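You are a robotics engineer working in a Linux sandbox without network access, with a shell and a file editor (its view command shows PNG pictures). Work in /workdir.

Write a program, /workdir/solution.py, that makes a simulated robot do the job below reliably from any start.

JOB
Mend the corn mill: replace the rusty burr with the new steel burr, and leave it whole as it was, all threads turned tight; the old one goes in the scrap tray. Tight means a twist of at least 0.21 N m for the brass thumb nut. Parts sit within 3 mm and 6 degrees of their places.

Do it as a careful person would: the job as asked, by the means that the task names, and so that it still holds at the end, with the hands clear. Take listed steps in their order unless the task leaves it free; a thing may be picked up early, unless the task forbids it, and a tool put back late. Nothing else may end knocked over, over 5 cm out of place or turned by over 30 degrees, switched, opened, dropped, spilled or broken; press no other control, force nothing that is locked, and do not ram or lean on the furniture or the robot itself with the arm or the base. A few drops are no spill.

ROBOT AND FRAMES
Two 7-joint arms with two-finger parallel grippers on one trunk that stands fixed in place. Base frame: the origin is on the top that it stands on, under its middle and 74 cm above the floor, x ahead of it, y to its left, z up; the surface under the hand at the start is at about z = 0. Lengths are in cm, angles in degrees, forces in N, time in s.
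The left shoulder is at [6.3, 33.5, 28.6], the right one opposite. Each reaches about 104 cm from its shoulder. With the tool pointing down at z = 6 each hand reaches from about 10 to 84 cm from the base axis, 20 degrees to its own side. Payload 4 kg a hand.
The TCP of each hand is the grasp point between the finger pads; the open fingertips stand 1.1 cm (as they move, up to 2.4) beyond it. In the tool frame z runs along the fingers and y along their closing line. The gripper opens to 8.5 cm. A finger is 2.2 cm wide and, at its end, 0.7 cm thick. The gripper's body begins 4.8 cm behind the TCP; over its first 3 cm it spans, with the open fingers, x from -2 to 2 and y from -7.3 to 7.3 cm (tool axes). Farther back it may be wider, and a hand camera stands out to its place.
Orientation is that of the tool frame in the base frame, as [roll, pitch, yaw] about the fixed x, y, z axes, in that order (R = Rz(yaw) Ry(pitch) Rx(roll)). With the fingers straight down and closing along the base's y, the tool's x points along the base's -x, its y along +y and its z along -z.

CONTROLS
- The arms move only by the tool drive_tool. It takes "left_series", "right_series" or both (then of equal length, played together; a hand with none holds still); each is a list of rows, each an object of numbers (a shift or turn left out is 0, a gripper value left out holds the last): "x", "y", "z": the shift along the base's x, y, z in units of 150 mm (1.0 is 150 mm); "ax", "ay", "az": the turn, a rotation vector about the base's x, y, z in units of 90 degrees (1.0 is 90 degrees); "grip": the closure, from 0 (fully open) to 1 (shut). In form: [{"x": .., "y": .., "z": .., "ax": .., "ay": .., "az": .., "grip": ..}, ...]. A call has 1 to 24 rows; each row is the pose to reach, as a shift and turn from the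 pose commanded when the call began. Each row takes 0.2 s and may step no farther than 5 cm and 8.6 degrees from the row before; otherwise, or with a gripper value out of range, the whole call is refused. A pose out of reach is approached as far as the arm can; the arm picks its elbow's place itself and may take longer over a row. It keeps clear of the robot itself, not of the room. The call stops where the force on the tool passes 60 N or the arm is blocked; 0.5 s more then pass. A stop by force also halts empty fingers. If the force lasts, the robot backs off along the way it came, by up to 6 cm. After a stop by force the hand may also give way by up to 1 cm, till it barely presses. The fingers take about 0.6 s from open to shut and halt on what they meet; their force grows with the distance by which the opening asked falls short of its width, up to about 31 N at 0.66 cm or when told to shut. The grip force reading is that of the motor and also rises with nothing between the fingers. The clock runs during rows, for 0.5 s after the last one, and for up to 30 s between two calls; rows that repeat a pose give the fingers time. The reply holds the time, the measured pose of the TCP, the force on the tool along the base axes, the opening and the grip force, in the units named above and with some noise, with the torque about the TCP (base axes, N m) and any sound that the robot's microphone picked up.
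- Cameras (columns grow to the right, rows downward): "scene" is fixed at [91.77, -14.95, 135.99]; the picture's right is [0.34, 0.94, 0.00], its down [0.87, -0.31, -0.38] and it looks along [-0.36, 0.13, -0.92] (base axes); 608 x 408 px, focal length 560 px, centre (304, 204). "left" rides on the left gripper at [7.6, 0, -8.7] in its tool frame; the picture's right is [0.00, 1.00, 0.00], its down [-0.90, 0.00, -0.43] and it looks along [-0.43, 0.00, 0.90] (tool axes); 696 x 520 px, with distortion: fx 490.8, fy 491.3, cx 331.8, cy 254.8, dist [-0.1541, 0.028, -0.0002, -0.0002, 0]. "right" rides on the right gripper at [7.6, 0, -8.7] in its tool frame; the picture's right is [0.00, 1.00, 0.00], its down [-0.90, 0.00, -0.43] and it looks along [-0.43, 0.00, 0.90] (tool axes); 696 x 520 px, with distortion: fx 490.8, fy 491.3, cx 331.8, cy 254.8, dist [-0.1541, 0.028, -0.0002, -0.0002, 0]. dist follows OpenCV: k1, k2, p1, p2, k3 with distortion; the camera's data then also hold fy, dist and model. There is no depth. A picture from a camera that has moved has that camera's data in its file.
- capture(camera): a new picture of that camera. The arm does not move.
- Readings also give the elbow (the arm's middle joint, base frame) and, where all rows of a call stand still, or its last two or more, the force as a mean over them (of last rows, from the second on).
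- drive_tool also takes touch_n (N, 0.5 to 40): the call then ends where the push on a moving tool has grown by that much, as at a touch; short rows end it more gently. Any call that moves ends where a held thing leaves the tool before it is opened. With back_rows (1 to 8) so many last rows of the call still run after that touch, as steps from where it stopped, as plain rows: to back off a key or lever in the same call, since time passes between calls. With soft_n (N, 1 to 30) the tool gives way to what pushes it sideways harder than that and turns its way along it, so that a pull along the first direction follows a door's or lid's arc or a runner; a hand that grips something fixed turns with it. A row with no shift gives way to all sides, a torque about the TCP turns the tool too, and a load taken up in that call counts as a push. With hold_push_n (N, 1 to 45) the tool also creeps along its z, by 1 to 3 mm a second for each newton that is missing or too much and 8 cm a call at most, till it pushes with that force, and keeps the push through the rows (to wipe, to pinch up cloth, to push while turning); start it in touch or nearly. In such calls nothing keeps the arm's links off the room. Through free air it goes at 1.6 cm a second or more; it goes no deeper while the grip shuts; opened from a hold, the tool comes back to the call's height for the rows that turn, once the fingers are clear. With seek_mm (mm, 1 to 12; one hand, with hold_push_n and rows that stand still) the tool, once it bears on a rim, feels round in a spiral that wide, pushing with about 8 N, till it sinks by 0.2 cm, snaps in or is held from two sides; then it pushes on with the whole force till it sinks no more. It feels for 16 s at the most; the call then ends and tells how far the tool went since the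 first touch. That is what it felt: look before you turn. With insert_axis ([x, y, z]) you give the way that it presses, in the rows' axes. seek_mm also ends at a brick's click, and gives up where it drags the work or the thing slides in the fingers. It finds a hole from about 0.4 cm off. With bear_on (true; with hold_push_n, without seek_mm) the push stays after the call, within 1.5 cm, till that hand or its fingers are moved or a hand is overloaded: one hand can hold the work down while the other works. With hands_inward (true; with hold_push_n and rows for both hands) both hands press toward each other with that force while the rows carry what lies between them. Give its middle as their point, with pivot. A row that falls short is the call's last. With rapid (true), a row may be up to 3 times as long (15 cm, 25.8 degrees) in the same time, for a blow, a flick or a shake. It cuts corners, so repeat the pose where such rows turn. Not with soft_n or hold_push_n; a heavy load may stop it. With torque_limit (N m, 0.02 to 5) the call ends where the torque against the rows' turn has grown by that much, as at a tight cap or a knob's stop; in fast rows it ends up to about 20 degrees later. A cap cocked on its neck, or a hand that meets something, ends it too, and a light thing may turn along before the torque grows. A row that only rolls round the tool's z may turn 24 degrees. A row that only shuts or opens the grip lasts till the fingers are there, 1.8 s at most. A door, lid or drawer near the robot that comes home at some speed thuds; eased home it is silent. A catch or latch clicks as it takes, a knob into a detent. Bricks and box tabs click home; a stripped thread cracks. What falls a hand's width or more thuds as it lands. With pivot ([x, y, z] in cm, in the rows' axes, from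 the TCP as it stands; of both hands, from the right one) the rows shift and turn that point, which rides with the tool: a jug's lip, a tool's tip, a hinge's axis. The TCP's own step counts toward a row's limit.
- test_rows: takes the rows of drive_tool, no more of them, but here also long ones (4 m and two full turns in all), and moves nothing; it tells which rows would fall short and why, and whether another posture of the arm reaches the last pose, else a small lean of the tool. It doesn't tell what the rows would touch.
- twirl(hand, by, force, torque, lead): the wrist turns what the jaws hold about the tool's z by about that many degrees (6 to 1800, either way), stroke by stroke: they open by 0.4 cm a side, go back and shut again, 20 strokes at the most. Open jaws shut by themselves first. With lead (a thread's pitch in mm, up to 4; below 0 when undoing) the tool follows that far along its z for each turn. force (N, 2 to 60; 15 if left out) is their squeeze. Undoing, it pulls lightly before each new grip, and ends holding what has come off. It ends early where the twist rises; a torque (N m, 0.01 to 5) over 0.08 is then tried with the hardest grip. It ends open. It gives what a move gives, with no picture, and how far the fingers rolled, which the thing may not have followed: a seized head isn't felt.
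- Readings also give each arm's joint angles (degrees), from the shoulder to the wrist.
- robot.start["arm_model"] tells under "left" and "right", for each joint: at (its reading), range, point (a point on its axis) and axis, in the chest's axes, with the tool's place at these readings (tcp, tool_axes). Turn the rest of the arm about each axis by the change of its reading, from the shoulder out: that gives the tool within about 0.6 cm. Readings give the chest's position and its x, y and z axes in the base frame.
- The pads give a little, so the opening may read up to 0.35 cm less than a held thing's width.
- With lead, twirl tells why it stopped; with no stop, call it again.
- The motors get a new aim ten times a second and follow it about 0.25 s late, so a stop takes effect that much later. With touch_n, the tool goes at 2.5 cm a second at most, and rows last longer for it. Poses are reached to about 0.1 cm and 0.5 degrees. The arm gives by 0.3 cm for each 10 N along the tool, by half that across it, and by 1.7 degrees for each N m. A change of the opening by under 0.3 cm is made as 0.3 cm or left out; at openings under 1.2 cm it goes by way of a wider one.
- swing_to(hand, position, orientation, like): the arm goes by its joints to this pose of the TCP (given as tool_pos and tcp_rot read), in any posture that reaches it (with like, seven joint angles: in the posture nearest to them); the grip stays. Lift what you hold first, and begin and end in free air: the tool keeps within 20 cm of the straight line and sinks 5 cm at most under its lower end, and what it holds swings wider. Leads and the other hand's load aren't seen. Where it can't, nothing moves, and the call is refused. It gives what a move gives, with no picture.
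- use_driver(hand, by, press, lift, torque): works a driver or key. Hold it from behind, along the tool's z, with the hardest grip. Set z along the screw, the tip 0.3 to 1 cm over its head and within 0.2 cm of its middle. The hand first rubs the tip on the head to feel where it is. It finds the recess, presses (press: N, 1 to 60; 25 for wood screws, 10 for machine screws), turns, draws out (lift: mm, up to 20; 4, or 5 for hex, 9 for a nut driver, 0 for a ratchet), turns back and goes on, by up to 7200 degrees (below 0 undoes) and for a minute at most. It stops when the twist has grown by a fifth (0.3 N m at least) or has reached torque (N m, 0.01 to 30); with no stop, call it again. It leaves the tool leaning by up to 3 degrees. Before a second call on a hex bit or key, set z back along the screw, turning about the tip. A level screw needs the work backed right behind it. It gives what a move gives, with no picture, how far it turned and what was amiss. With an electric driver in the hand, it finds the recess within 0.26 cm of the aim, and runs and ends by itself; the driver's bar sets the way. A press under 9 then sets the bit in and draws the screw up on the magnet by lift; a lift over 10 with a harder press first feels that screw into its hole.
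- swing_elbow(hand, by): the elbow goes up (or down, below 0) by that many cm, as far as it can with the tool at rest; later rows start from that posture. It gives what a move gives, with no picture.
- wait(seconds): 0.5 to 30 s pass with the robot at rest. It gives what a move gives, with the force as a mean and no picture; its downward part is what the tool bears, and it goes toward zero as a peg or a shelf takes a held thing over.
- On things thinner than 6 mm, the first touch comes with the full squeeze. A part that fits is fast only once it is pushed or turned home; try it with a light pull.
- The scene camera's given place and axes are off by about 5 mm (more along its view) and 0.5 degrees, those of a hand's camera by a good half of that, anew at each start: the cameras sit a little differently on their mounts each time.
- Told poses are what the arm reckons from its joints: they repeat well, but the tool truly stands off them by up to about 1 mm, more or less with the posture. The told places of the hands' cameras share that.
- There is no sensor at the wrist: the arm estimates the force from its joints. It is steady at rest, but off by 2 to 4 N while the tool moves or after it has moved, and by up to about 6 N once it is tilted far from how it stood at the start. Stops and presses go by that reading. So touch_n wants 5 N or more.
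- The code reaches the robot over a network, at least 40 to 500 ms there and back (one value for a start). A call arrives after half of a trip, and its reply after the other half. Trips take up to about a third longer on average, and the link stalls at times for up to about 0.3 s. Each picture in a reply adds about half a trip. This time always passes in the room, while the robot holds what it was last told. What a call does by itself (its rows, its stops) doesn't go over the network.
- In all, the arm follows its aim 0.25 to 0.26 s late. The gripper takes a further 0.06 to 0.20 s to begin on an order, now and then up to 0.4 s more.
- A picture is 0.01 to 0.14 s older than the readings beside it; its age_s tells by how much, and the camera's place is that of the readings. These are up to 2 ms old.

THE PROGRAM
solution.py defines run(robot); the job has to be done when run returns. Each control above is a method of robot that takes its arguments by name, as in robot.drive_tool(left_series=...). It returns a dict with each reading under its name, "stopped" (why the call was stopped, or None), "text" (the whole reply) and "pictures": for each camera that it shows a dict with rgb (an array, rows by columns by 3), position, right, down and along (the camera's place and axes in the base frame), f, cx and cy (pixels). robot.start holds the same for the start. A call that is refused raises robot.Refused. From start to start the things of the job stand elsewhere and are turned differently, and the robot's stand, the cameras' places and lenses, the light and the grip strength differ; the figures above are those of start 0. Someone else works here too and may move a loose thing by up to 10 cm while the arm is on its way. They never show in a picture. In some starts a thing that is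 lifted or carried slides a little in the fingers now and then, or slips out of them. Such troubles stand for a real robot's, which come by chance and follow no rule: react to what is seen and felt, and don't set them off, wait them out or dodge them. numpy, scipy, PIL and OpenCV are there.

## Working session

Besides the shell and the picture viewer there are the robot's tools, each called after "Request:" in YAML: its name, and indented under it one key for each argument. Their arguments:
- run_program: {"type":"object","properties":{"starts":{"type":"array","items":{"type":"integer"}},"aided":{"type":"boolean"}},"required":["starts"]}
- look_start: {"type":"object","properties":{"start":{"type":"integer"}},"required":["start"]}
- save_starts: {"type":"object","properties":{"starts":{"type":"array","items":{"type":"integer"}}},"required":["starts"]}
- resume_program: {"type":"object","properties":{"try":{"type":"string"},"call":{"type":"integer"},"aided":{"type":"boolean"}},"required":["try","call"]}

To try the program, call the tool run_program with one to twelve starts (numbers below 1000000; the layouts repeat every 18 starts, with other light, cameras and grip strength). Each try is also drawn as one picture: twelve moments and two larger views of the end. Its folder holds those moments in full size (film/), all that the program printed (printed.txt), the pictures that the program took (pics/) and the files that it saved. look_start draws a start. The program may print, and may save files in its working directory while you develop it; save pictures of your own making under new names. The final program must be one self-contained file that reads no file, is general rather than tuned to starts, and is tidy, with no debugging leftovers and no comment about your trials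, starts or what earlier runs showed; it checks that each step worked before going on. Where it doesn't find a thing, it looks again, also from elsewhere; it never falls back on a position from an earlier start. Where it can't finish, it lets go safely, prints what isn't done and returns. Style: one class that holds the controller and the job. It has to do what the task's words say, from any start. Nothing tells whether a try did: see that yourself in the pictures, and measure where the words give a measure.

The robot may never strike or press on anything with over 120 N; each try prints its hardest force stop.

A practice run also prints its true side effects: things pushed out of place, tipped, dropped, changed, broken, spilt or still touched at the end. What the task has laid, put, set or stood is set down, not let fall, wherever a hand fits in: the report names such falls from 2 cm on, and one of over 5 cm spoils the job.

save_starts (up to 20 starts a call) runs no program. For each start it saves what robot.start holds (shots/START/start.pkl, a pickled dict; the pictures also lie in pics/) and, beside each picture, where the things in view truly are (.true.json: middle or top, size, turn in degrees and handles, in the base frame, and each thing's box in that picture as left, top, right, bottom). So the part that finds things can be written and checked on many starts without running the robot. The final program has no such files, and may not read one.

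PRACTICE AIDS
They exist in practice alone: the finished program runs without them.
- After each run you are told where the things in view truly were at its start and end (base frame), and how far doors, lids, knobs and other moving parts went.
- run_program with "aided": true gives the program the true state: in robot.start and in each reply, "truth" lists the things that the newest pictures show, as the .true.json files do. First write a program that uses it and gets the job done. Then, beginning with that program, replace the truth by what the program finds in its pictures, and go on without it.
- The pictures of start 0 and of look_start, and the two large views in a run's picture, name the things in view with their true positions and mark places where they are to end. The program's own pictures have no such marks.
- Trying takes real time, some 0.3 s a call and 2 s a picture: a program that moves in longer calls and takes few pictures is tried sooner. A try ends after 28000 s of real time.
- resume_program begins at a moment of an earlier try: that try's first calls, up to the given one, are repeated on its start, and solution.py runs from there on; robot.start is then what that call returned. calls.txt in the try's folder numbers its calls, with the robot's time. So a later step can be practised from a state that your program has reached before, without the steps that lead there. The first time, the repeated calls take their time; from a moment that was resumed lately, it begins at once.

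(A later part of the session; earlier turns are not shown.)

```bash
cd /workdir && sed -n 1,420p src/b_job.py
```

```text
# ---------------------------------------------------------------- the hand, the parts and the room they need
# A post is [x, y, top, radius]; a ball is [x, y, z, radius].

SIDES = {'left': 1, 'right': -1}
SPINDLE_TOP, THREAD_START, LEAD = 17.4, 16.3, 0.125
SEATS = {'nut': 15.6, 'crank': 14.0, 'hopper': 6.2, 'steel burr': 6.2, 'rusty burr': 6.2}
TRAY_FLOOR, PLATE_TOP, SPOKES_TOP = 0.4, 0.7, 3.45
CRADLES = {'crank': (5, 0, 0.5), 'steel burr': (0, 0, 2.2), 'rusty burr': (0, 0, 2.2)}      # where a nut can come to lie
TWISTS = (0.35, 0.35, 0.35, 0.31, 0.31, 0.27, 0.27)     # N m; the lower ones are for fingers that slip
CRANK_DRAG = 3.0                                        # how far the nut takes the crank round with it
ROBOT_POSTS = np.array([[6, 33, 99, 7], [6, -33, 99, 9], [-1, 0, 99, 4], [2, 0, 15, 7]], float)     # for the left arm
BURR_POSTS = [(0, 0, 2.2, 2.8)]
POSTS = {
    'nut': [(0, 0, 1.8, 1.6)],
    'crank': [(0, 0, 1.6, 1.4), *((x, 0, 1, 1) for x in (2.5, 4.2, 6, 7.7)), (10, 0, 5.4, 1.4)],
    'hopper': [(0, 0, 5.85, 6.2), (0, 0, 7.7, 1.4)],
    'steel burr': BURR_POSTS,
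    'rusty burr': BURR_POSTS,
    'tray': [(x, y, 2.5, 2.7) for x in (-4.3, -1.4, 1.4, 4.3) for y in (-3.3, 0, 3.3)],
    'mill': [(0, 0, 7, 5), (0, 0, SPINDLE_TOP, 0.8), (0, -6, 5, 2.2), (0, -8, 4.2, 2),
             *((x, y, 1.4, 0.7) for x in (-6.2, 6.2) for y in (-4.7, 4.7)),
             *((x, y, PLATE_TOP, 1.8) for x in np.linspace(-5.9, 5.9, 6) for y in np.linspace(-4.4, 4.4, 5))],
    'leaflet': [(x, y + 1.5, min(26.5, 2 * y + 4), 1.8) for x in np.arange(-20, 21, 2.5) for y in np.arange(0, 17, 2.5)],
}


def grip_of(width, opening, point=(0, 0, 0), height=0.0, sides=(), back=0.0, lean=0.0, spin=0.0, edgewise=None):
    """A way to hold a part: the TCP's height over a point of it and distance behind that, the azimuths at which
    the pads lie flat on it, how far it may spin in them, and its width if it may be caught edgewise."""
    return SimpleNamespace(width=width, opening=opening, point=np.array(point), height=height,
                           sides=np.array(sides, float), back=back, lean=lean, spin=spin, thinnest=edgewise or width)


# The spindle stands far above a seated burr, so the hand takes that from aslant.
BURR_GRIP = grip_of(5.55, 6.6, height=3.05, sides=range(10, 360, 20), back=0.4, lean=33, spin=9)
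GRIPS = {
    'nut': grip_of(3.0, 4.3, height=2.9, sides=range(0, 360, 15)),
    'crank': grip_of(1.6, 3.2, height=2.5, sides=[180], back=2.8, spin=5),
    'hopper': grip_of(2.45, 4.0, height=7.8, sides=[a + b for a in range(0, 360, 60) for b in (-7.5, 7.5)], spin=20),
    'steel burr': BURR_GRIP,
    'rusty burr': BURR_GRIP,
}
# A part that has fallen over, or lies in a corner, is pinched across something round.
PINCHES = {
    'nut': grip_of(3.0, 4.4, (0, 0, 1.25), edgewise=1.8),
    'crank': grip_of(2.7, 4.6, (10, 0, 3.5)),
    'crank arm': grip_of(1.6, 3.4, (3.8, 0, 0.36), edgewise=0.73),
    'hopper': grip_of(2.5, 4.2, (0, 0, 6.9)),
    'upturned hopper': grip_of(7.5, 8.5, (0, 0, 1.2)),
    'steel burr': grip_of(5.55, 6.8, (0, 0, 1.1)),
    'rusty burr': grip_of(5.55, 6.8, (0, 0, 1.1)),
}


def balls_of(name, at):
    return spread_out([(x, y, radius, radius) for x, y, _, radius in POSTS[name]], at)


def posts_of(name, at):
    if at.tilt < 45:
        return spread_out(POSTS[name], at)
    return np.array([(x, y, z + radius, radius) for x, y, z, radius in balls_of(name, at)])


def bodies_of(posts, at):
    """The corners of a prism round each post."""
    return [spread_out([[x, y, z] + (radius + 0.4) * unit(a) for z in (0, min(top, 30)) for a in range(0, 360, 24)], at)
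            for x, y, top, radius in posts]


def pose_of(p, azimuth, lean=0.0):
    return np.array([*p, azimuth, lean, 0.0])


def raised(pose, height, spin=0.0):
    return pose + [0, 0, height, spin, 0, 0]


def tool_axes(pose):
    return Rotation.from_euler('xyz', [180 + pose[5], -pose[4], pose[3]], degrees=True).as_matrix()


def drawn_back(pose, distance):
    return pose - np.pad(distance * tool_axes(pose)[:, 2], (0, 3))


def hand_at(pose):
    return SimpleNamespace(p=pose[:3], R=tool_axes(pose))


def grasp_of(grip, at, azimuth):
    return pose_of(at.p - grip.back * unit(azimuth) + grip.height * UP, azimuth, grip.lean)


def grasps(grip, at):
    return [grasp_of(grip, at, azimuth) for azimuth in at.yaw + grip.sides]


def pinches(name, at):
    """The grip for a part as it lies, and the poses that take it there with the closing line across its axis."""
    grip = PINCHES['upturned hopper' if name == 'hopper' and at.tilt > 135 else name]
    centre, poses = at.p + at.R @ grip.point, []
    for side in {'crank': (90, 270), 'crank arm': (0, 180)}.get(name, range(0, 360, 180 if on_its_side(at) else 20)):
        for lean in (-35, -15, 0, 15, 30, 45):
            axes = tool_axes(pose_of(centre, at.yaw + side, lean))
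            lowest = centre[2] + 0.8 * axes[2, 2] - 1.1 * abs(axes[2, 0])
            p = centre - (fingertip(grip.width) - 0.8) * axes[:, 2] + max(0.2 - lowest, 0) * UP
            if grip is not PINCHES['hopper'] or axes[:, 2] @ at.R[:, 2] < -0.3:
                poses.append(pose_of(p, at.yaw + side, lean))
    return grip, poses


def rocking(at, pose):
    """The change of lean that takes a pinched part to its next lie toward upright, and what speaks against that pose."""
    tipped = np.degrees(np.arctan2(at.R[:, 2] @ unit(pose[3]), at.R[2, 2]))
    wanted, allowed = (np.copysign(95, -pose[4]), 8) if abs(tipped) > 135 else (tipped, 32)
    change = np.clip(pose[4] + wanted, -45, 55) - pose[4]
    if abs(wanted - change) > allowed or abs(at.R[:, 2] @ unit(pose[3] + 90)) > 0.7:
        return 0.0, 20 + excess(-pose[4], 15)
    return change, excess(abs(wanted - change), 10) + excess(-pose[4], 15)


def in_steps(start, stops, step=4.5, spin=8.0):
    """Poses from a start through some stops, at most a step and a spin apart."""
    poses = []
    for stop in stops:
        size = max(np.linalg.norm((stop - start)[:3]) / step, np.linalg.norm((stop - start)[3:]) / spin)
        poses += list(np.linspace(start, stop, int(np.ceil(size - 0.001)) + 1)[1:])
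        start = stop
    return poses or [start]


def hand_balls(opening):
    y = opening / 2
    finger = np.array([(0, y + 0.2, 1.0, 1.1), (0, y + 0.7, -0.6, 1.4), (0, y + 1.6, -2.6, 1.8), (0, y / 2 + 3.4, -5.5, 2),
                       (0, 3, -7, 2.3), (6, 2.4, -15.3, 2.7)])
    return np.vstack([finger, finger * [1, -1, 1, 1], (0, 0, -7, 2.3), (0, 0, -12, 4.2), (-4.3, 0, -10, 2.8),
                      (8.1, 0, -9.8, 2.7), (0, 0, -18, 5), (0, 0, -24, 5.5), (0, 0, -31, 6.5)])


def beside(points, posts):
    """The level distance of each point from each post."""
    return np.hypot(points[..., None, 0] - posts[:, 0], points[..., None, 1] - posts[:, 1]) - posts[:, 3]


def clearance(balls, posts):
    aside, above = beside(balls, posts), balls[:, None, 2] - posts[:, 2]
    distance = np.where((aside > 0) & (above > 0), np.hypot(aside, above), np.maximum(aside, above))
    return (distance - balls[:, None, 3]).min()


def excess(value, scale):
    return (np.maximum(value, 0) / scale) ** 2


def strain(shoulder, pose):
    """How awkward a pose is for an arm with its elbow up: cramped, stretched, or the wrist near a limit or straight."""
    fingers = tool_axes(pose)[:, 2]
    wrist = pose[:3] - 31 * fingers - shoulder
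    reach, out = np.linalg.norm(wrist), unit(bearing(wrist))
    pitch = np.arcsin(wrist[2] / reach) - np.arccos(np.clip((reach ** 2 + 31.4 ** 2 - 42.1 ** 2) / (62.8 * reach), -1, 1))
    bend = np.degrees(np.arccos(np.clip(fingers @ (out * np.cos(pitch) + UP * np.sin(pitch)), -1, 1)))
    backward = np.degrees(np.arcsin(np.clip(fingers @ (UP * np.cos(pitch) - out * np.sin(pitch)), -1, 1)))
    return (excess(33 - reach, 3) + excess(reach - 64, 4) + excess(bend - 90, 10) + excess(28 - bend, 6)
            + excess(backward + 10, 10) + excess(abs(pose[3] - bearing(wrist)) - 110, 40))


class Stuck(Exception):
    """A step has gone wrong too often."""


class MillMender:
    """The controller and the job. A step that goes wrong raises RuntimeError and is tried again."""

    def __init__(self, robot):
        self.robot, self.reply = robot, robot.start
        self.hand = self.shoulder = self.aim = None
        self.mount = np.zeros(6)            # the hand camera's offset from its told place
        self.first_sight = None             # the view in which the mill was found, and its place in that view
        self.at, self.mislaid = {}, set()   # where things stand, and which have to be looked for first
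        self.tumbled = set()                # the mislaid parts that may have fallen over
        self.vain_searches = []             # a thing's name for each search that did not find it
        self.spots = {}                     # where parts are laid aside
        self.held = self.grip = None        # the held part's name, and the grip
        self.hold = None                    # its place in the tool frame; that frame is upright when it is set down
        self.table = None                   # a map of the distance to the end of the bare top
        self.stroke = None                  # the azimuths between which the hand can turn over the spindle
        self.fishings = 0                   # how often the fingers have gone after the nut in the hopper
        self.run_down = 0.0                 # how far the nut has been turned on

    # ------------------------------------------------------------ moving

    def call(self, control, **arguments):
        reply = getattr(self.robot, control)(**arguments)
        if 't' in reply:
            self.reply = reply
        return reply

    def read(self, name):
        return self.reply[f'{self.hand}_{name}']

    def measured(self):
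        roll, pitch, yaw = self.read('tcp_rot')
        return np.array([*self.read('tool_pos'), self.aim[3] + wrap(yaw - self.aim[3]), -pitch, wrap(roll - 180)])

    def outward(self, p):
        return bearing(p[:3] - self.shoulder)

    def series(self, poses, opening=None):
        """The rows that lead from the aim through some poses."""
        rows, last = [], np.zeros(3)
        grip = {} if opening is None else {'grip': float(np.clip(1 - opening / 8.53, 0, 1))}
        for pose in poses:
            spin = Rotation.from_matrix(tool_axes(pose) @ tool_axes(self.aim).T).as_rotvec(degrees=True)
            long_way = spin * (1 - 360 / max(np.linalg.norm(spin), 1e-9))
            last = spin if np.linalg.norm(spin - last) < np.linalg.norm(long_way - last) else long_way
            values = np.r_[(pose - self.aim)[:3] / 15, last / 90].round(7).tolist()
            rows.append(dict(zip(('x', 'y', 'z', 'ax', 'ay', 'az'), values), **grip))
        return {f'{self.hand}_series': rows}

    def move(self, *stops, step=4.5, spin=8.0, opening=None, may_halt=False, **feel):
        """Move through some stops. Returns False at a halt that was allowed or felt for; any other is a trouble."""
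        poses = in_steps(self.aim, stops, step, spin)
        while poses:
            count = min(24, len(poses))
            while count > 1 and abs(poses[count - 1][3] - self.aim[3]) > 110 and np.any(poses[count - 1][4:] != self.aim[4:]):
                count -= 1
            stopped = self.call('drive_tool', **self.series(poses[:count], opening), **feel)['stopped']
            self.aim, poses = poses[count - 1], poses[count:]
            off = self.measured() - self.aim
            halted = stopped or np.linalg.norm(off[:3]) > 0.7 or np.linalg.norm(off[3:]) > 5
            if halted:
                self.aim = self.measured()
            self.check_hold()
            if halted and not (feel or may_halt):
                raise RuntimeError(stopped or 'the arm fell short')
            if halted:
                return False
        return True

    def jaws(self, opening):
        self.call('drive_tool', **self.series([self.aim], opening))
        return self.read('gripper_width')

    def reachable(self, stops):
        poses = in_steps(self.aim, stops, 200, 60)
        return len(poses) <= 24 and f'{self.hand} hand would fall short' not in self.call('test_rows', **self.series(poses))

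    def use(self, hand):
        """Work with one hand, lifted clear; the other waits high up at its own side."""
        shifts = {}
        for name, side in SIDES.items():
            p = np.array(self.reply[f'{name}_tool_pos'])
            shifts[name] = max(46 - p[2], 0) * UP if name == hand else [36, 46 * side, 52] - p
        count = int(max(map(np.linalg.norm, shifts.values())) / 4.8) + 1
        self.call('drive_tool', **{f'{name}_series': [dict(zip('xyz', (shift * (k + 1) / count / 15).tolist()))
                                                      for k in range(count)] for name, shift in shifts.items()})
        self.hand, self.shoulder = hand, np.array([6.3, 33.5 * SIDES[hand], 28.6])
        self.take_bearings()

    def take_bearings(self):
        """Aim where the hand is, with its azimuth counted from the arm's outward direction."""
        self.aim = pose_of(self.shoulder, self.outward(np.array(self.read('tool_pos'))))
        self.aim = self.measured()

    def swing_over(self, p):
        """Swing into a plain posture, with the camera looking straight down on a place."""
        azimuth = float(self.outward(p))
        self.call('swing_to', hand=self.hand, position=[float(p[0]), float(p[1]), 46.0], orientation=[180, -25, azimuth],
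                  like=[-SIDES[self.hand] * azimuth, 15, 0, 80, 0, 70, 0])
        self.take_bearings()
        self.check_hold()

    def regroup(self):
        """Rise clear of everything and swing over the middle of the work."""
        mill = self.at['mill']
        if self.aim[2] < 40:
            nearer = np.array([*(0.75 * self.aim[:2] + 0.25 * mill.p[:2]), 41, *self.aim[3:]])
            drawn_in = pose_of([*(0.8 * self.aim[:2] + 0.2 * self.shoulder[:2]), 41], self.outward(self.aim))
            ways = [self.route([stop], self.read('gripper_width')) for stop in (nearer, drawn_in)]
            if not self.move(*next(filter(self.reachable, ways), ways[0]), may_halt=True):
                self.move(raised(self.aim, 41 - self.aim[2]), may_halt=self.aim[2] > 21)
        self.swing_over(mill.p + 8 * unit(mill.yaw))

    # ------------------------------------------------------------ planning

    def posts(self, site=None):
        """What stands in the way, leaving out the things at the site that is being worked on."""
        things = [posts_of(name, at) for name, at in self.at.items()
                  if site is None or np.linalg.norm((at.p - site)[:2]) > (3.5 if name == 'hopper' else 1.5)]
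        return np.vstack([ROBOT_POSTS * [1, SIDES[self.hand], 1, 1], *things])

    def route(self, stops, opening):
        """A way through some stops that arches over whatever stands in between."""
        body, posts = hand_balls(opening), self.posts()
        posts = posts[posts[:, 2] < 40]
        if self.held:
            body = np.vstack([body, balls_of(self.held, self.hold)])
        way, corners = [self.aim], [0]
        for stop in stops:
            way += in_steps(way[-1], [stop], 1.5)
            corners.append(len(way) - 1)
        way = np.array(way)
        for pose in way:
            balls = spread_out(body, hand_at(pose))
            room = balls[:, 3:] + 1.3
            pose[2] += np.where(beside(balls, posts) < room, posts[:, 2] + room - balls[:, 2:3], 0).max(initial=0)
        peaks = [0]
        while peaks[-1] < len(way) - 1:
            rises = way[peaks[-1] + 1:, 2] - way[peaks[-1], 2]
            slopes = rises / np.arange(1, len(rises) + 1)
            peaks.append(peaks[-1] + 1 + np.flatnonzero(slopes > slopes.max() - 1e-6)[-1])
        way[:, 2] = np.interp(np.arange(len(way)), peaks, way[peaks, 2])
        way = [self.aim, *way[sorted({*peaks, *corners})], stops[-1]]
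        return [a for a, b in zip(way[1:-1], way) if np.abs(a - b).max() > 0.05 and np.abs(a - way[-1]).max() > 0.05] + way[-1:]

    def way_over(self, pose, height, opening):
        """The easiest way to a height over a pose from which the arm can go down to it, or None."""
        end = raised(pose, height)
        halfway = (self.aim + end) / 2 * [1, 1, 1, 1, 0, 0]
        over_mill = pose_of(self.at['mill'].p + 30 * UP, halfway[3])
        ways = [self.route(stops, opening) for stops in ([end], [halfway, end], [over_mill, end])]
        ways.sort(key=lambda way: sum(1 + min(strain(self.shoulder, a), 20) for a in in_steps(self.aim, way)))
        if self.held:
            # Going straight up and down leaves only the clear top under a part.
            top = max(stop[2] for stop in ways[0])
            ways.insert(0, [*(raised(stop, top - stop[2]) for stop in (self.aim, *ways[0])), end])
        return next((way for way in ways if self.reachable(way + [pose])), None)

    def ranked(self, poses, opening, posts, bother=None):
        """Costs and poses, the easiest and roomiest first, wound either way round; those that don't fit are left out."""
        body, rated = hand_balls(opening), []
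        for pose in poses:
            room, out = clearance(spread_out(body, hand_at(pose)), posts), self.outward(pose)
            for azimuth in out + wrap(pose[3] - out) + np.array([0, -360, 360]):
                wound = raised(pose, 0, azimuth - pose[3])
                if room > -0.7 and abs(azimuth - out) < 200 and abs(azimuth - self.aim[3]) < 350:
                    cost = strain(self.shoulder, wound) + strain(self.shoulder, raised(wound, 8)) + excess(2 - room, 0.6)
                    rated.append((cost + (bother(wound) if bother else 0), wound))
        return sorted(rated, key=lambda entry: entry[0] + abs(entry[1][3] - self.aim[3]) / 150)

    def travel(self, poses, height=0.0, site=None, opening=None, bother=None):
        """Go to a height over the handiest of some poses, and return that pose."""
        width = opening or self.read('gripper_width')
        if abs(self.read('joint angles')[4]) > 105:
            self.regroup()
        elif self.read('elbow')[2] < 42:
            self.call('swing_elbow', hand=self.hand, by=8)
        for first_try in (True, False):
            for _, pose in self.ranked(poses, width, self.posts(site), bother)[:10]:
                way = self.way_over(pose, height, width)
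                if way:
                    self.move(*way, opening=opening)
                    return pose
            if first_try:
                self.regroup()
        raise RuntimeError('the arm finds no way there')

    def map_table(self, views):
        """Map the top round the mill, a cell to a cm: how far it is from each cell to where no wood was seen."""
        cells = np.dstack([*np.meshgrid(np.arange(-45, 46), np.arange(-45, 46)), np.zeros((91, 91))]) + self.at['mill'].p
        labels = np.array([labels_at(view, project(view, cells)) for view in views])
        wood = np.any((labels & WOOD) | (labels == BRASS), axis=0) | (self.table.room > 0 if self.table else False)
        wood = cv2.medianBlur(wood.astype(np.uint8), 3)
        wood = cv2.morphologyEx(wood, cv2.MORPH_CLOSE, np.ones((4, 4), np.uint8), borderValue=0)
        self.table = SimpleNamespace(cells=cells, room=cv2.distanceTransform(wood, cv2.DIST_L2, 5))

    def free_places(self, name, posts):
        """Places on the bare top where a part has room, with what speaks against them."""
        mill, cells = self.at['mill'], self.table.cells
        room = np.minimum(self.table.room, beside(cells, posts).min(axis=2)).astype(np.float32)
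        places = cells[::2, ::2].reshape(-1, 3)
        reach = np.linalg.norm((places - self.shoulder)[:, :2], axis=1)
        from_other_arm = np.linalg.norm((places - self.shoulder * [1, -1, 1])[:, :2], axis=1)
        effort = (np.linalg.norm(places - mill.p, axis=1) / 10 + excess(33 - reach, 3) + excess(reach - 64, 3)
                  + excess(21 - from_other_arm, 2))
        if 'steel burr' in self.at and name != 'steel burr':
            effort += excess(9 + POSTS[name][0][3] - np.linalg.norm(places - self.at['steel burr'].p, axis=1), 4)
        for spin in range(-150, 181, 30) if name == 'crank' else [0]:
            feet = spread_out(POSTS[name], placing((0, 0, 0), mill.yaw + spin))
            free = (read_at(room, (places[:, None] + feet[:, :3] - cells[0, 0])[..., :2]) - feet[:, 3]).min(axis=1)
            costs = effort + excess(4.5 - free, 1.6) + abs(spin) / 150
            yield from ((costs[k], placing(places[k], mill.yaw + spin)) for k in np.argsort(costs)[:60] if free[k] > 1.2)

    def spot_for(self, name):
        """A place near the mill with room to set a part down, held as it is, and to take it up again."""
        if name in self.spots:
            return self.spots[name]
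        grip, options = GRIPS[name], []
        to_come = [(other, self.seat_of(other)) for other in ('crank', 'hopper') if name == 'nut']
        posts = np.vstack([self.posts()] + [posts_of(other, at) for other, at in [*self.spots.items(), *to_come]])
        for cost, at in self.free_places(name, posts):
            puts = takes = self.ranked(grasps(grip, at)[::1 if name == 'crank' else 2], grip.opening + 1, posts)
            if self.held == name:
                yaws = [at.yaw] if name == 'crank' else range(0, 360, 30)
                puts = self.ranked([self.holding(at.p, yaw) for yaw in yaws], self.grip.opening + 1, posts)
            if takes and puts:
                options.append((cost + takes[0][0] + (self.held == name) * puts[0][0], at, puts[0][1]))
        options.sort(key=lambda option: option[0])
        while options:
            _, at, pose = options[0]
            if self.way_over(pose, 7, grip.opening):
                self.spots[name] = at
                return at
            options = [other for other in options if np.linalg.norm((other[2] - pose) * [1, 1, 0, 0.1, 0, 0]) > 4]
        raise RuntimeError(f'there is no room for the {name}')

    # ------------------------------------------------------------ looking

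    def look(self):
        view = remounted(view_of(self.call('capture', camera=self.hand)['pictures'][self.hand]), self.mount)
        hide_fingers(view, hand_at(self.measured()), self.read('gripper_width'))
        return view

    def look_at_scene(self):
        return view_of(self.call('capture', camera='scene')['pictures']['scene'])

    def look_down_on(self, p, side=0.0, distance=29.0):
```

```bash
cd /workdir && sed -n 420,740p src/b_job.py
```

```text
    def look_down_on(self, p, side=0.0, distance=29.0):
        """Look at a place from above and to one side, or else from wherever the arm can get to."""
        for spins in ((0, -30, 30), range(60, 301, 30)):
            poses = [pose_of(p, self.outward(p) + side + spin, lean) for spin in spins for lean in (5, 20, 35)]
            if self.works(self.travel, [drawn_back(pose, distance) for pose in poses], opening=None if self.held else 8.5):
                break
        return self.look()

    def seat_of(self, name):
        return placing(self.at['mill'].p + SEATS[name] * UP, self.at['mill'].yaw)

    def on_spindle(self, at):
        return at.p[2] > 5 and at.R[2, 2] > 0.8 and np.linalg.norm((at.p - self.at['mill'].p)[:2]) < 1

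    def in_hopper(self, at):
        """Whether the nut, at a place, lies in the hopper."""
        return self.within('hopper', at.p, (5, 5)) and 2 < at.p[2] - self.at['hopper'].p[2] < 7

    def within(self, name, p, half_size):
        return name in self.at and np.all(abs((p - self.at[name].p) @ self.at[name].R)[:2] < half_size)

    def floor_under(self, p):
        return TRAY_FLOOR if self.within('tray', p, (5, 4)) else PLATE_TOP if self.within('mill', p, (7.5, 6)) else 0.0

    def spindle_fit(self, name, view, guess, reach):
        """How a part best fits a view along the spindle, within reach of a guess."""
        droop = 14 if name == 'crank' else 5
        fit = search([view], SHAPES[name], guess, [0.2, 0.2, reach, 1, droop, 25 * reach], guess.yaw)
        fit.p, fit.tilt = self.at['mill'].p + (SEATS[name] if fit.p[2] < SEATS[name] + 0.25 else fit.p[2]) * UP, 0.0
        return fit

    def top_fit(self, name, view, guess, reach):
        """How a thing best fits a view over the top, within reach of a guess and lying as that does."""
        thing = lie_of(name, guess)
        fit = search([view], thing, guess, [reach, reach, 0, 0, 0, 180])
        floor = self.floor_under(fit.p) if name in GRIPS else 0.0
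        if not guess.tilt and floor != guess.p[2] < 1:
            fit = search([view], thing, placing([*fit.p[:2], floor], fit.yaw), [1, 1, 0, 0, 0, 180])
        return fit

    def fallen_fit(self, name, view, p, reach, height):
        """How a part that may lie anyhow best fits a view: on a thing of some height, or else on the top."""
        if height:
            return best_lie(without_glare(view), name, p, reach, lambda _: height)
        others = set(self.at) - self.mislaid - {name, 'mill'} - ({'tray'} if name == 'rusty burr' else set())
        bodies = [body for other in others for body in bodies_of(POSTS[other], self.at[other])]
        bodies += bodies_of(ROBOT_POSTS * [1, SIDES[self.hand], 1, 0.75], placing((0, 0, 0)))
        return best_lie(top_only(view, bodies), name, p, reach, self.floor_under)

    def note(self, name, fit):
        """Note where a thing is, if it fits well enough."""
        if plausible(fit):
            self.at[name] = place_of(fit.p, fit.R) if fit.tilt > 6 else placing(fit.p, fit.yaw)
            self.mislaid.discard(name)
            self.tumbled.discard(name)
        return plausible(fit)

    def sight(self, name, view, guess, reach):
        return self.note(name, self.top_fit(name, view, guess, reach))

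    def glimpse(self, name, view, p, reach, height=0.0):
        """Look for a thing round a place in a wide view. How a fallen part lies takes a second look from near by."""
        if name not in self.tumbled:
            return self.sight(name, view, placing(p * [1, 1, 0]), reach)
        fit = self.fallen_fit(name, view, p, reach, height)
        if plausible(fit) or fit.colours > 0.7:
            middle = fit.p + fit.R @ PINCHES[name].point / 2
            near = self.fallen_fit(name, self.look_down_on(middle, distance=18), fit.p, min(reach, 10), height)
            return self.note(name, near) or fit.edges > 0.6 and self.note(name, fit)
        return False

    def spy_on_parts(self, name, view, last):
        """Look for a part along the spindle, and for a fallen nut on the parts that can catch it."""
        length = SPINDLE_TOP - SEATS[name] + 1
        guess = placing(self.at['mill'].p + (SPINDLE_TOP + 0.5 - length / 2) * UP, last.yaw)
        fit = self.spindle_fit(name, view, guess, length / 2)
        if np.linalg.norm((last.p - guess.p)[:2]) < 4 and self.note(name, fit):
            return True
        if name != 'nut' or name not in self.tumbled or fit.colours > 0.3:
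            return False
        cradles = [spread_out([point], self.at[other])[0] for other, point in CRADLES.items()
                   if other in self.at and self.on_spindle(self.at[other])]
        return (any(self.glimpse(name, view, p, 3.3, p[2]) for p in cradles)
                or 'hopper' in self.at and self.note(name, nut_in([view], self.at['hopper'])))

    def where(self, name):
        """Where a thing is. A mislaid one is looked for where it was last, from several sides, and then all round."""
        if name in self.at and name not in self.mislaid:
            return self.at[name]
        mill = self.at['mill']
        last = self.at.pop(name, None) or placing(mill.p + 15 * unit(mill.yaw))
        outlooks = [(last.p, side) for side in (0, 90, -90)]
        outlooks += [(mill.p + 22 * unit(mill.yaw + a), 0) for a in (0, 60, 180, 120)]
        try:
            for p, side in outlooks if self.vain_searches.count(name) < 2 else ():
                view = self.look_down_on(p * [1, 1, 0.5], side)
                if (name in SEATS and self.spy_on_parts(name, view, last) or self.glimpse(name, view, p, 25)
                        or side and self.glimpse(name, self.look_at_scene(), mill.p, 50)):
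                    return self.at[name]
            self.vain_searches.append(name)
            raise self.doubt(name, f'the {name} is nowhere to be seen')
        finally:
            self.at.setdefault(name, last)

    def mislay(self, name):
        """From now on a thing has to be looked for, and may lie anyhow."""
        self.mislaid.add(name)
        self.tumbled |= {name} & set(FALLEN)

    def doubt(self, name, trouble):
        """A trouble that leaves a thing mislaid."""
        self.mislay(name)
        return RuntimeError(trouble)

    def confirm(self, name, leeway, roughly=False):
        """Look again at a thing. It is a trouble if it is gone, or has moved by more than the leeway."""
        before, view = self.at[name], self.look()
        if self.on_spindle(before):
            fit = self.spindle_fit(name, view, before, 0.8)
        else:
            unmoved = search([view], lie_of(name, before), before, [1.5, 1.5, 0, 0, 0, 30])
            unmoved.edges += 0.12 if before.tilt else 0.0
            fit = self.top_fit(name, view, before, 11)
            fit = unmoved if plausible(unmoved) and merit(unmoved) > merit(fit) - 0.15 else fit
            if roughly and not plausible(fit) and max(unmoved.edges, unmoved.colours) > 0.4:
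                return before
        if not self.note(name, fit):
            raise self.doubt(name, f'the {name} is not where it was')
        at = self.at[name]
        period = 360 if on_its_side(at) else SHAPES[name].period
        spin = wrap(at.yaw - before.yaw, period) if period else 0.0
        at.yaw = before.yaw + spin
        at.R = at.R if at.tilt else turn(at.yaw * UP)
        if np.linalg.norm(at.p - before.p) > leeway or abs(spin) > 15 * leeway:
            raise RuntimeError(f'the {name} has moved')
        return at

    # ------------------------------------------------------------ handling

    def held_at(self):
        hand = hand_at(self.measured())
        R = hand.R @ self.hold.R
        return SimpleNamespace(p=hand.p + hand.R @ self.hold.p, R=R, yaw=bearing(R[:, 0]))

    def hold_as(self, at):
        hand = hand_at(self.measured())
        self.hold = SimpleNamespace(p=(at.p - hand.p) @ hand.R, R=hand.R.T @ at.R)

    def holding(self, p, yaw):
        """The pose that holds the part upright at a place."""
        R = turn(yaw * UP) @ self.hold.R.T
        roll, pitch, azimuth = Rotation.from_matrix(R).as_euler('xyz', degrees=True)
        return np.array([*(p - R @ self.hold.p), self.aim[3] + wrap(azimuth - self.aim[3]), -pitch, wrap(roll - 180)])

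    def check_hold(self):
        name = self.held
        if name and ('left the tool' in (self.reply['stopped'] or '') or self.read('gripper_width') < self.grip.thinnest - 0.6):
            self.lose_hold()
            raise RuntimeError(f'the {name} has slipped out of the fingers')

    def lose_hold(self):
        """The held part is loose somewhere below."""
        name, at = self.held, self.held_at()
        self.at[name], self.held = placing(at.p, at.yaw), None
        self.mislay(name)

    def gauge(self):
        """Measure how the held part sits in the fingers; tells whether it was seen there."""
        views, thing, guess, spin = [self.look()], SHAPES[self.held], self.held_at(), self.grip.spin
        for slide, tilt in ((0.8, 10), (1.6, 25)):
            fit = search(views, thing, guess, [slide, 0.3, slide, 1, tilt, spin], self.aim[3])
            if abs(fit.x[4]) < 2.5:
                fit = refine(views, thing, guess, [0.4, 0.15, 0.4, 0, 0, spin / 2], self.aim[3], fit.x[:6] * [1, 1, 1, 0, 0, 1])
            if plausible(fit):
                self.hold_as(fit)
                return True
        return False

    def reach_for(self, name, grip, poses, bother=None):
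        """Bring the open fingers round a part, with a look from higher up and another at the last moment."""
        at = self.at[name]
        grasp = self.travel(poses, 7, at.p, grip.opening + 1, bother)
        for height, leeway in ((2.5, 1.5), (0.0, 1.0)):
            before, at = at, self.confirm(name, leeway, roughly=grip is not GRIPS[name])
            offset = turn((at.yaw - before.yaw) * UP) @ (grasp[:3] - before.p - before.R @ grip.point)
            grasp = pose_of(at.p + at.R @ grip.point + offset, grasp[3] + at.yaw - before.yaw, grasp[4])
            if height:
                self.move(raised(grasp, height), opening=grip.opening)
        self.move(raised(grasp, 2))
        if not self.move(grasp, step=1.0, touch_n=10) and self.aim[2] > grasp[2] + (0.3 if grip is GRIPS[name] else 0.8):
            raise self.doubt(name, f'the fingers met something at the {name}')
        self.grip = grip

    def reach_into_hopper(self):
        """Bring the fingers round the nut in the hopper, astride the hub and as deep as they go."""
        self.fishings += 1
        views = [self.look_down_on(self.where('hopper').p + 4 * UP, side) for side in (-45, 45)]
        hopper = self.confirm('hopper', 1)
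        if not self.note('nut', nut_in(views, hopper)):
            raise self.doubt('nut', 'the nut is not in the hopper')
        self.grip, out = PINCHES['nut'], (self.at['nut'].p - hopper.p)[:2]
        p = hopper.p + np.clip(np.linalg.norm(out) - 0.7, 1.5, 2.3) * unit(bearing(out)) + (SPOKES_TOP + fingertip(3)) * UP
        grasp = self.travel([pose_of(p, bearing(out) + side) for side in (0, 180)], 7, p, 4.1)
        self.confirm('hopper', 1)
        self.move(raised(grasp, 2.5))
        for opening in (4.1, 3.4):
            self.jaws(opening)
            self.move(grasp, step=0.4, touch_n=7)

    def pinch(self, name):
        if not self.grip.thinnest - 0.3 <= self.jaws(0) <= self.grip.width + 0.3:
            raise self.doubt(name, f'the fingers did not close on the {name}')

    def lift(self):
        at = self.held_at()
        self.move(raised(self.aim, max(SPINDLE_TOP + 1.5 - at.p[2], 0) if self.on_spindle(at) else 3), step=1.5)

    def reach_cost(self, at, grip, poses):
        """The cost of the handiest of some poses at a part that the arm can get to."""
        options = self.ranked(poses, grip.opening + 1, self.posts(at.p))[:10]
        return next((cost for cost, pose in options if self.way_over(pose, 7, grip.opening + 1)), np.inf)

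    def awkward(self, name):
        """Whether a part is held askew, has fallen over or onto another, or is better got out of a corner first."""
        if self.held:
            return self.grip is not GRIPS[name]
        at, grip = self.where(name), GRIPS[name]
        if self.on_spindle(at):
            return False
        if at.tilt or at.p[2] > 1:
            return True
        cost = 0.0 if self.at_its_spot(name) else self.reach_cost(at, grip, grasps(grip, at))
        return cost > 8 and self.reach_cost(at, *pinches(name, at)) < cost - 3

    def at_its_spot(self, name):
        return name in self.spots and np.linalg.norm(self.at[name].p - self.spots[name].p) < 1.5

    def pinch_as_it_lies(self, name):
        """Pick a part up so that the hand can rock it toward upright about the closing line."""
        lie = self.at[name]
        fishing = name == 'nut' and self.in_hopper(lie)
        if fishing:
            self.reach_into_hopper()
        else:
            by_arm = name == 'crank' and self.reach_cost(lie, *pinches(name, lie)) == np.inf
            self.reach_for(name, *pinches('crank arm' if by_arm else name, lie), bother=lambda pose: rocking(lie, pose)[1])
        self.pinch(name)
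        at = self.at.pop(name)
        rocked = self.aim + [0, 0, 0, 0, rocking(at, self.aim)[0], 0]
        frame = tool_axes(self.aim) @ tool_axes(rocked).T @ turn(at.yaw * UP)
        corners = np.vstack(bodies_of(POSTS[name][:1], at))
        middle = corners.mean(axis=0)
        self.hold_as(place_of(middle + ((corners - middle) @ frame[:, 2]).min() * frame[:, 2], frame))
        self.held = name
        self.spots.pop(name, None)
        self.lift()
        if fishing and not self.works(self.confirm, 'hopper', 0.7):
            self.put_down_loosely()
            raise self.doubt('hopper', 'the hopper comes along with the nut')

    def put_down_loosely(self):
        """Let a pinched part down till it is borne, and leave it to settle as it will."""
        self.move(raised(self.aim, -7), step=0.6, touch_n=7)
        self.lose_hold()
        self.jaws(self.grip.opening)
        self.move(drawn_back(self.aim, 4), raised(drawn_back(self.aim, 4), 4), step=2.0)

    def nut_is_shut_in(self):
        """Whether the nut has fallen to where the hopper has to be moved for it."""
        hopper, nut = self.where('hopper'), self.where('nut')
        if self.in_hopper(nut):
            return self.on_spindle(hopper) or self.fishings > 1
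        under_mill = self.on_spindle(hopper) and nut.p[2] < 5 and np.linalg.norm(nut.p - self.at['mill'].p) < 15
        return under_mill and self.reach_cost(nut, *pinches('nut', nut)) == np.inf

    def free_nut(self):
        """Get at a nut that is shut in: the crank and the hopper go to new places on the top."""
        self.make_room()
        for name in ('crank', 'hopper'):
            self.attempt(self.lay_aside, name)
        self.fishings = 0
        hopper = self.at['hopper']
        if not self.note('nut', nut_in([self.look_down_on(hopper.p + 4 * UP)], hopper)):
            self.mislay('nut')

    def set_right(self, name):
        """See to it that a part stands upright with room round it; it is rocked by a quarter turn at a time."""
        if name == 'nut' and not self.held and self.nut_is_shut_in():
            self.free_nut()
        for _ in range(5):
            if not self.awkward(name):
                return
            if not self.held:
                self.pinch_as_it_lies(name)
            self.carry_aside(name, bother=lambda pose: strain(self.shoulder, pose * [1, 1, 1, 1, -1, 1]))
            self.put_down_loosely()
        raise RuntimeError(f'the {name} will not stand')

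    def take(self, name):
        self.set_right(name)
        if self.held:
            return
        self.reach_for(name, GRIPS[name], grasps(GRIPS[name], self.at[name]))
        self.pinch(name)
        self.hold_as(self.at[name])
        self.hold.p[1], self.held = 0.0, name
        if not self.gauge():
            self.lose_hold()
            raise RuntimeError(f'the {name} does not sit right in the fingers')
        del self.at[name]
        self.lift()

    def carry(self, p, yaws, height, bother=None):
        """Bring the held part to a height over a place, turned as suits the arm best; returns its yaw."""
        pose = self.travel([self.holding(p, yaw) for yaw in yaws], height, p, bother=bother)
        return bearing((tool_axes(pose) @ self.hold.R)[:, 0])

    def carry_aside(self, name, bother=None):
        spot = self.spot_for(name)
        return self.carry(spot.p, [spot.yaw] if name == 'crank' else range(0, 360, 15), 3.5, bother)
```

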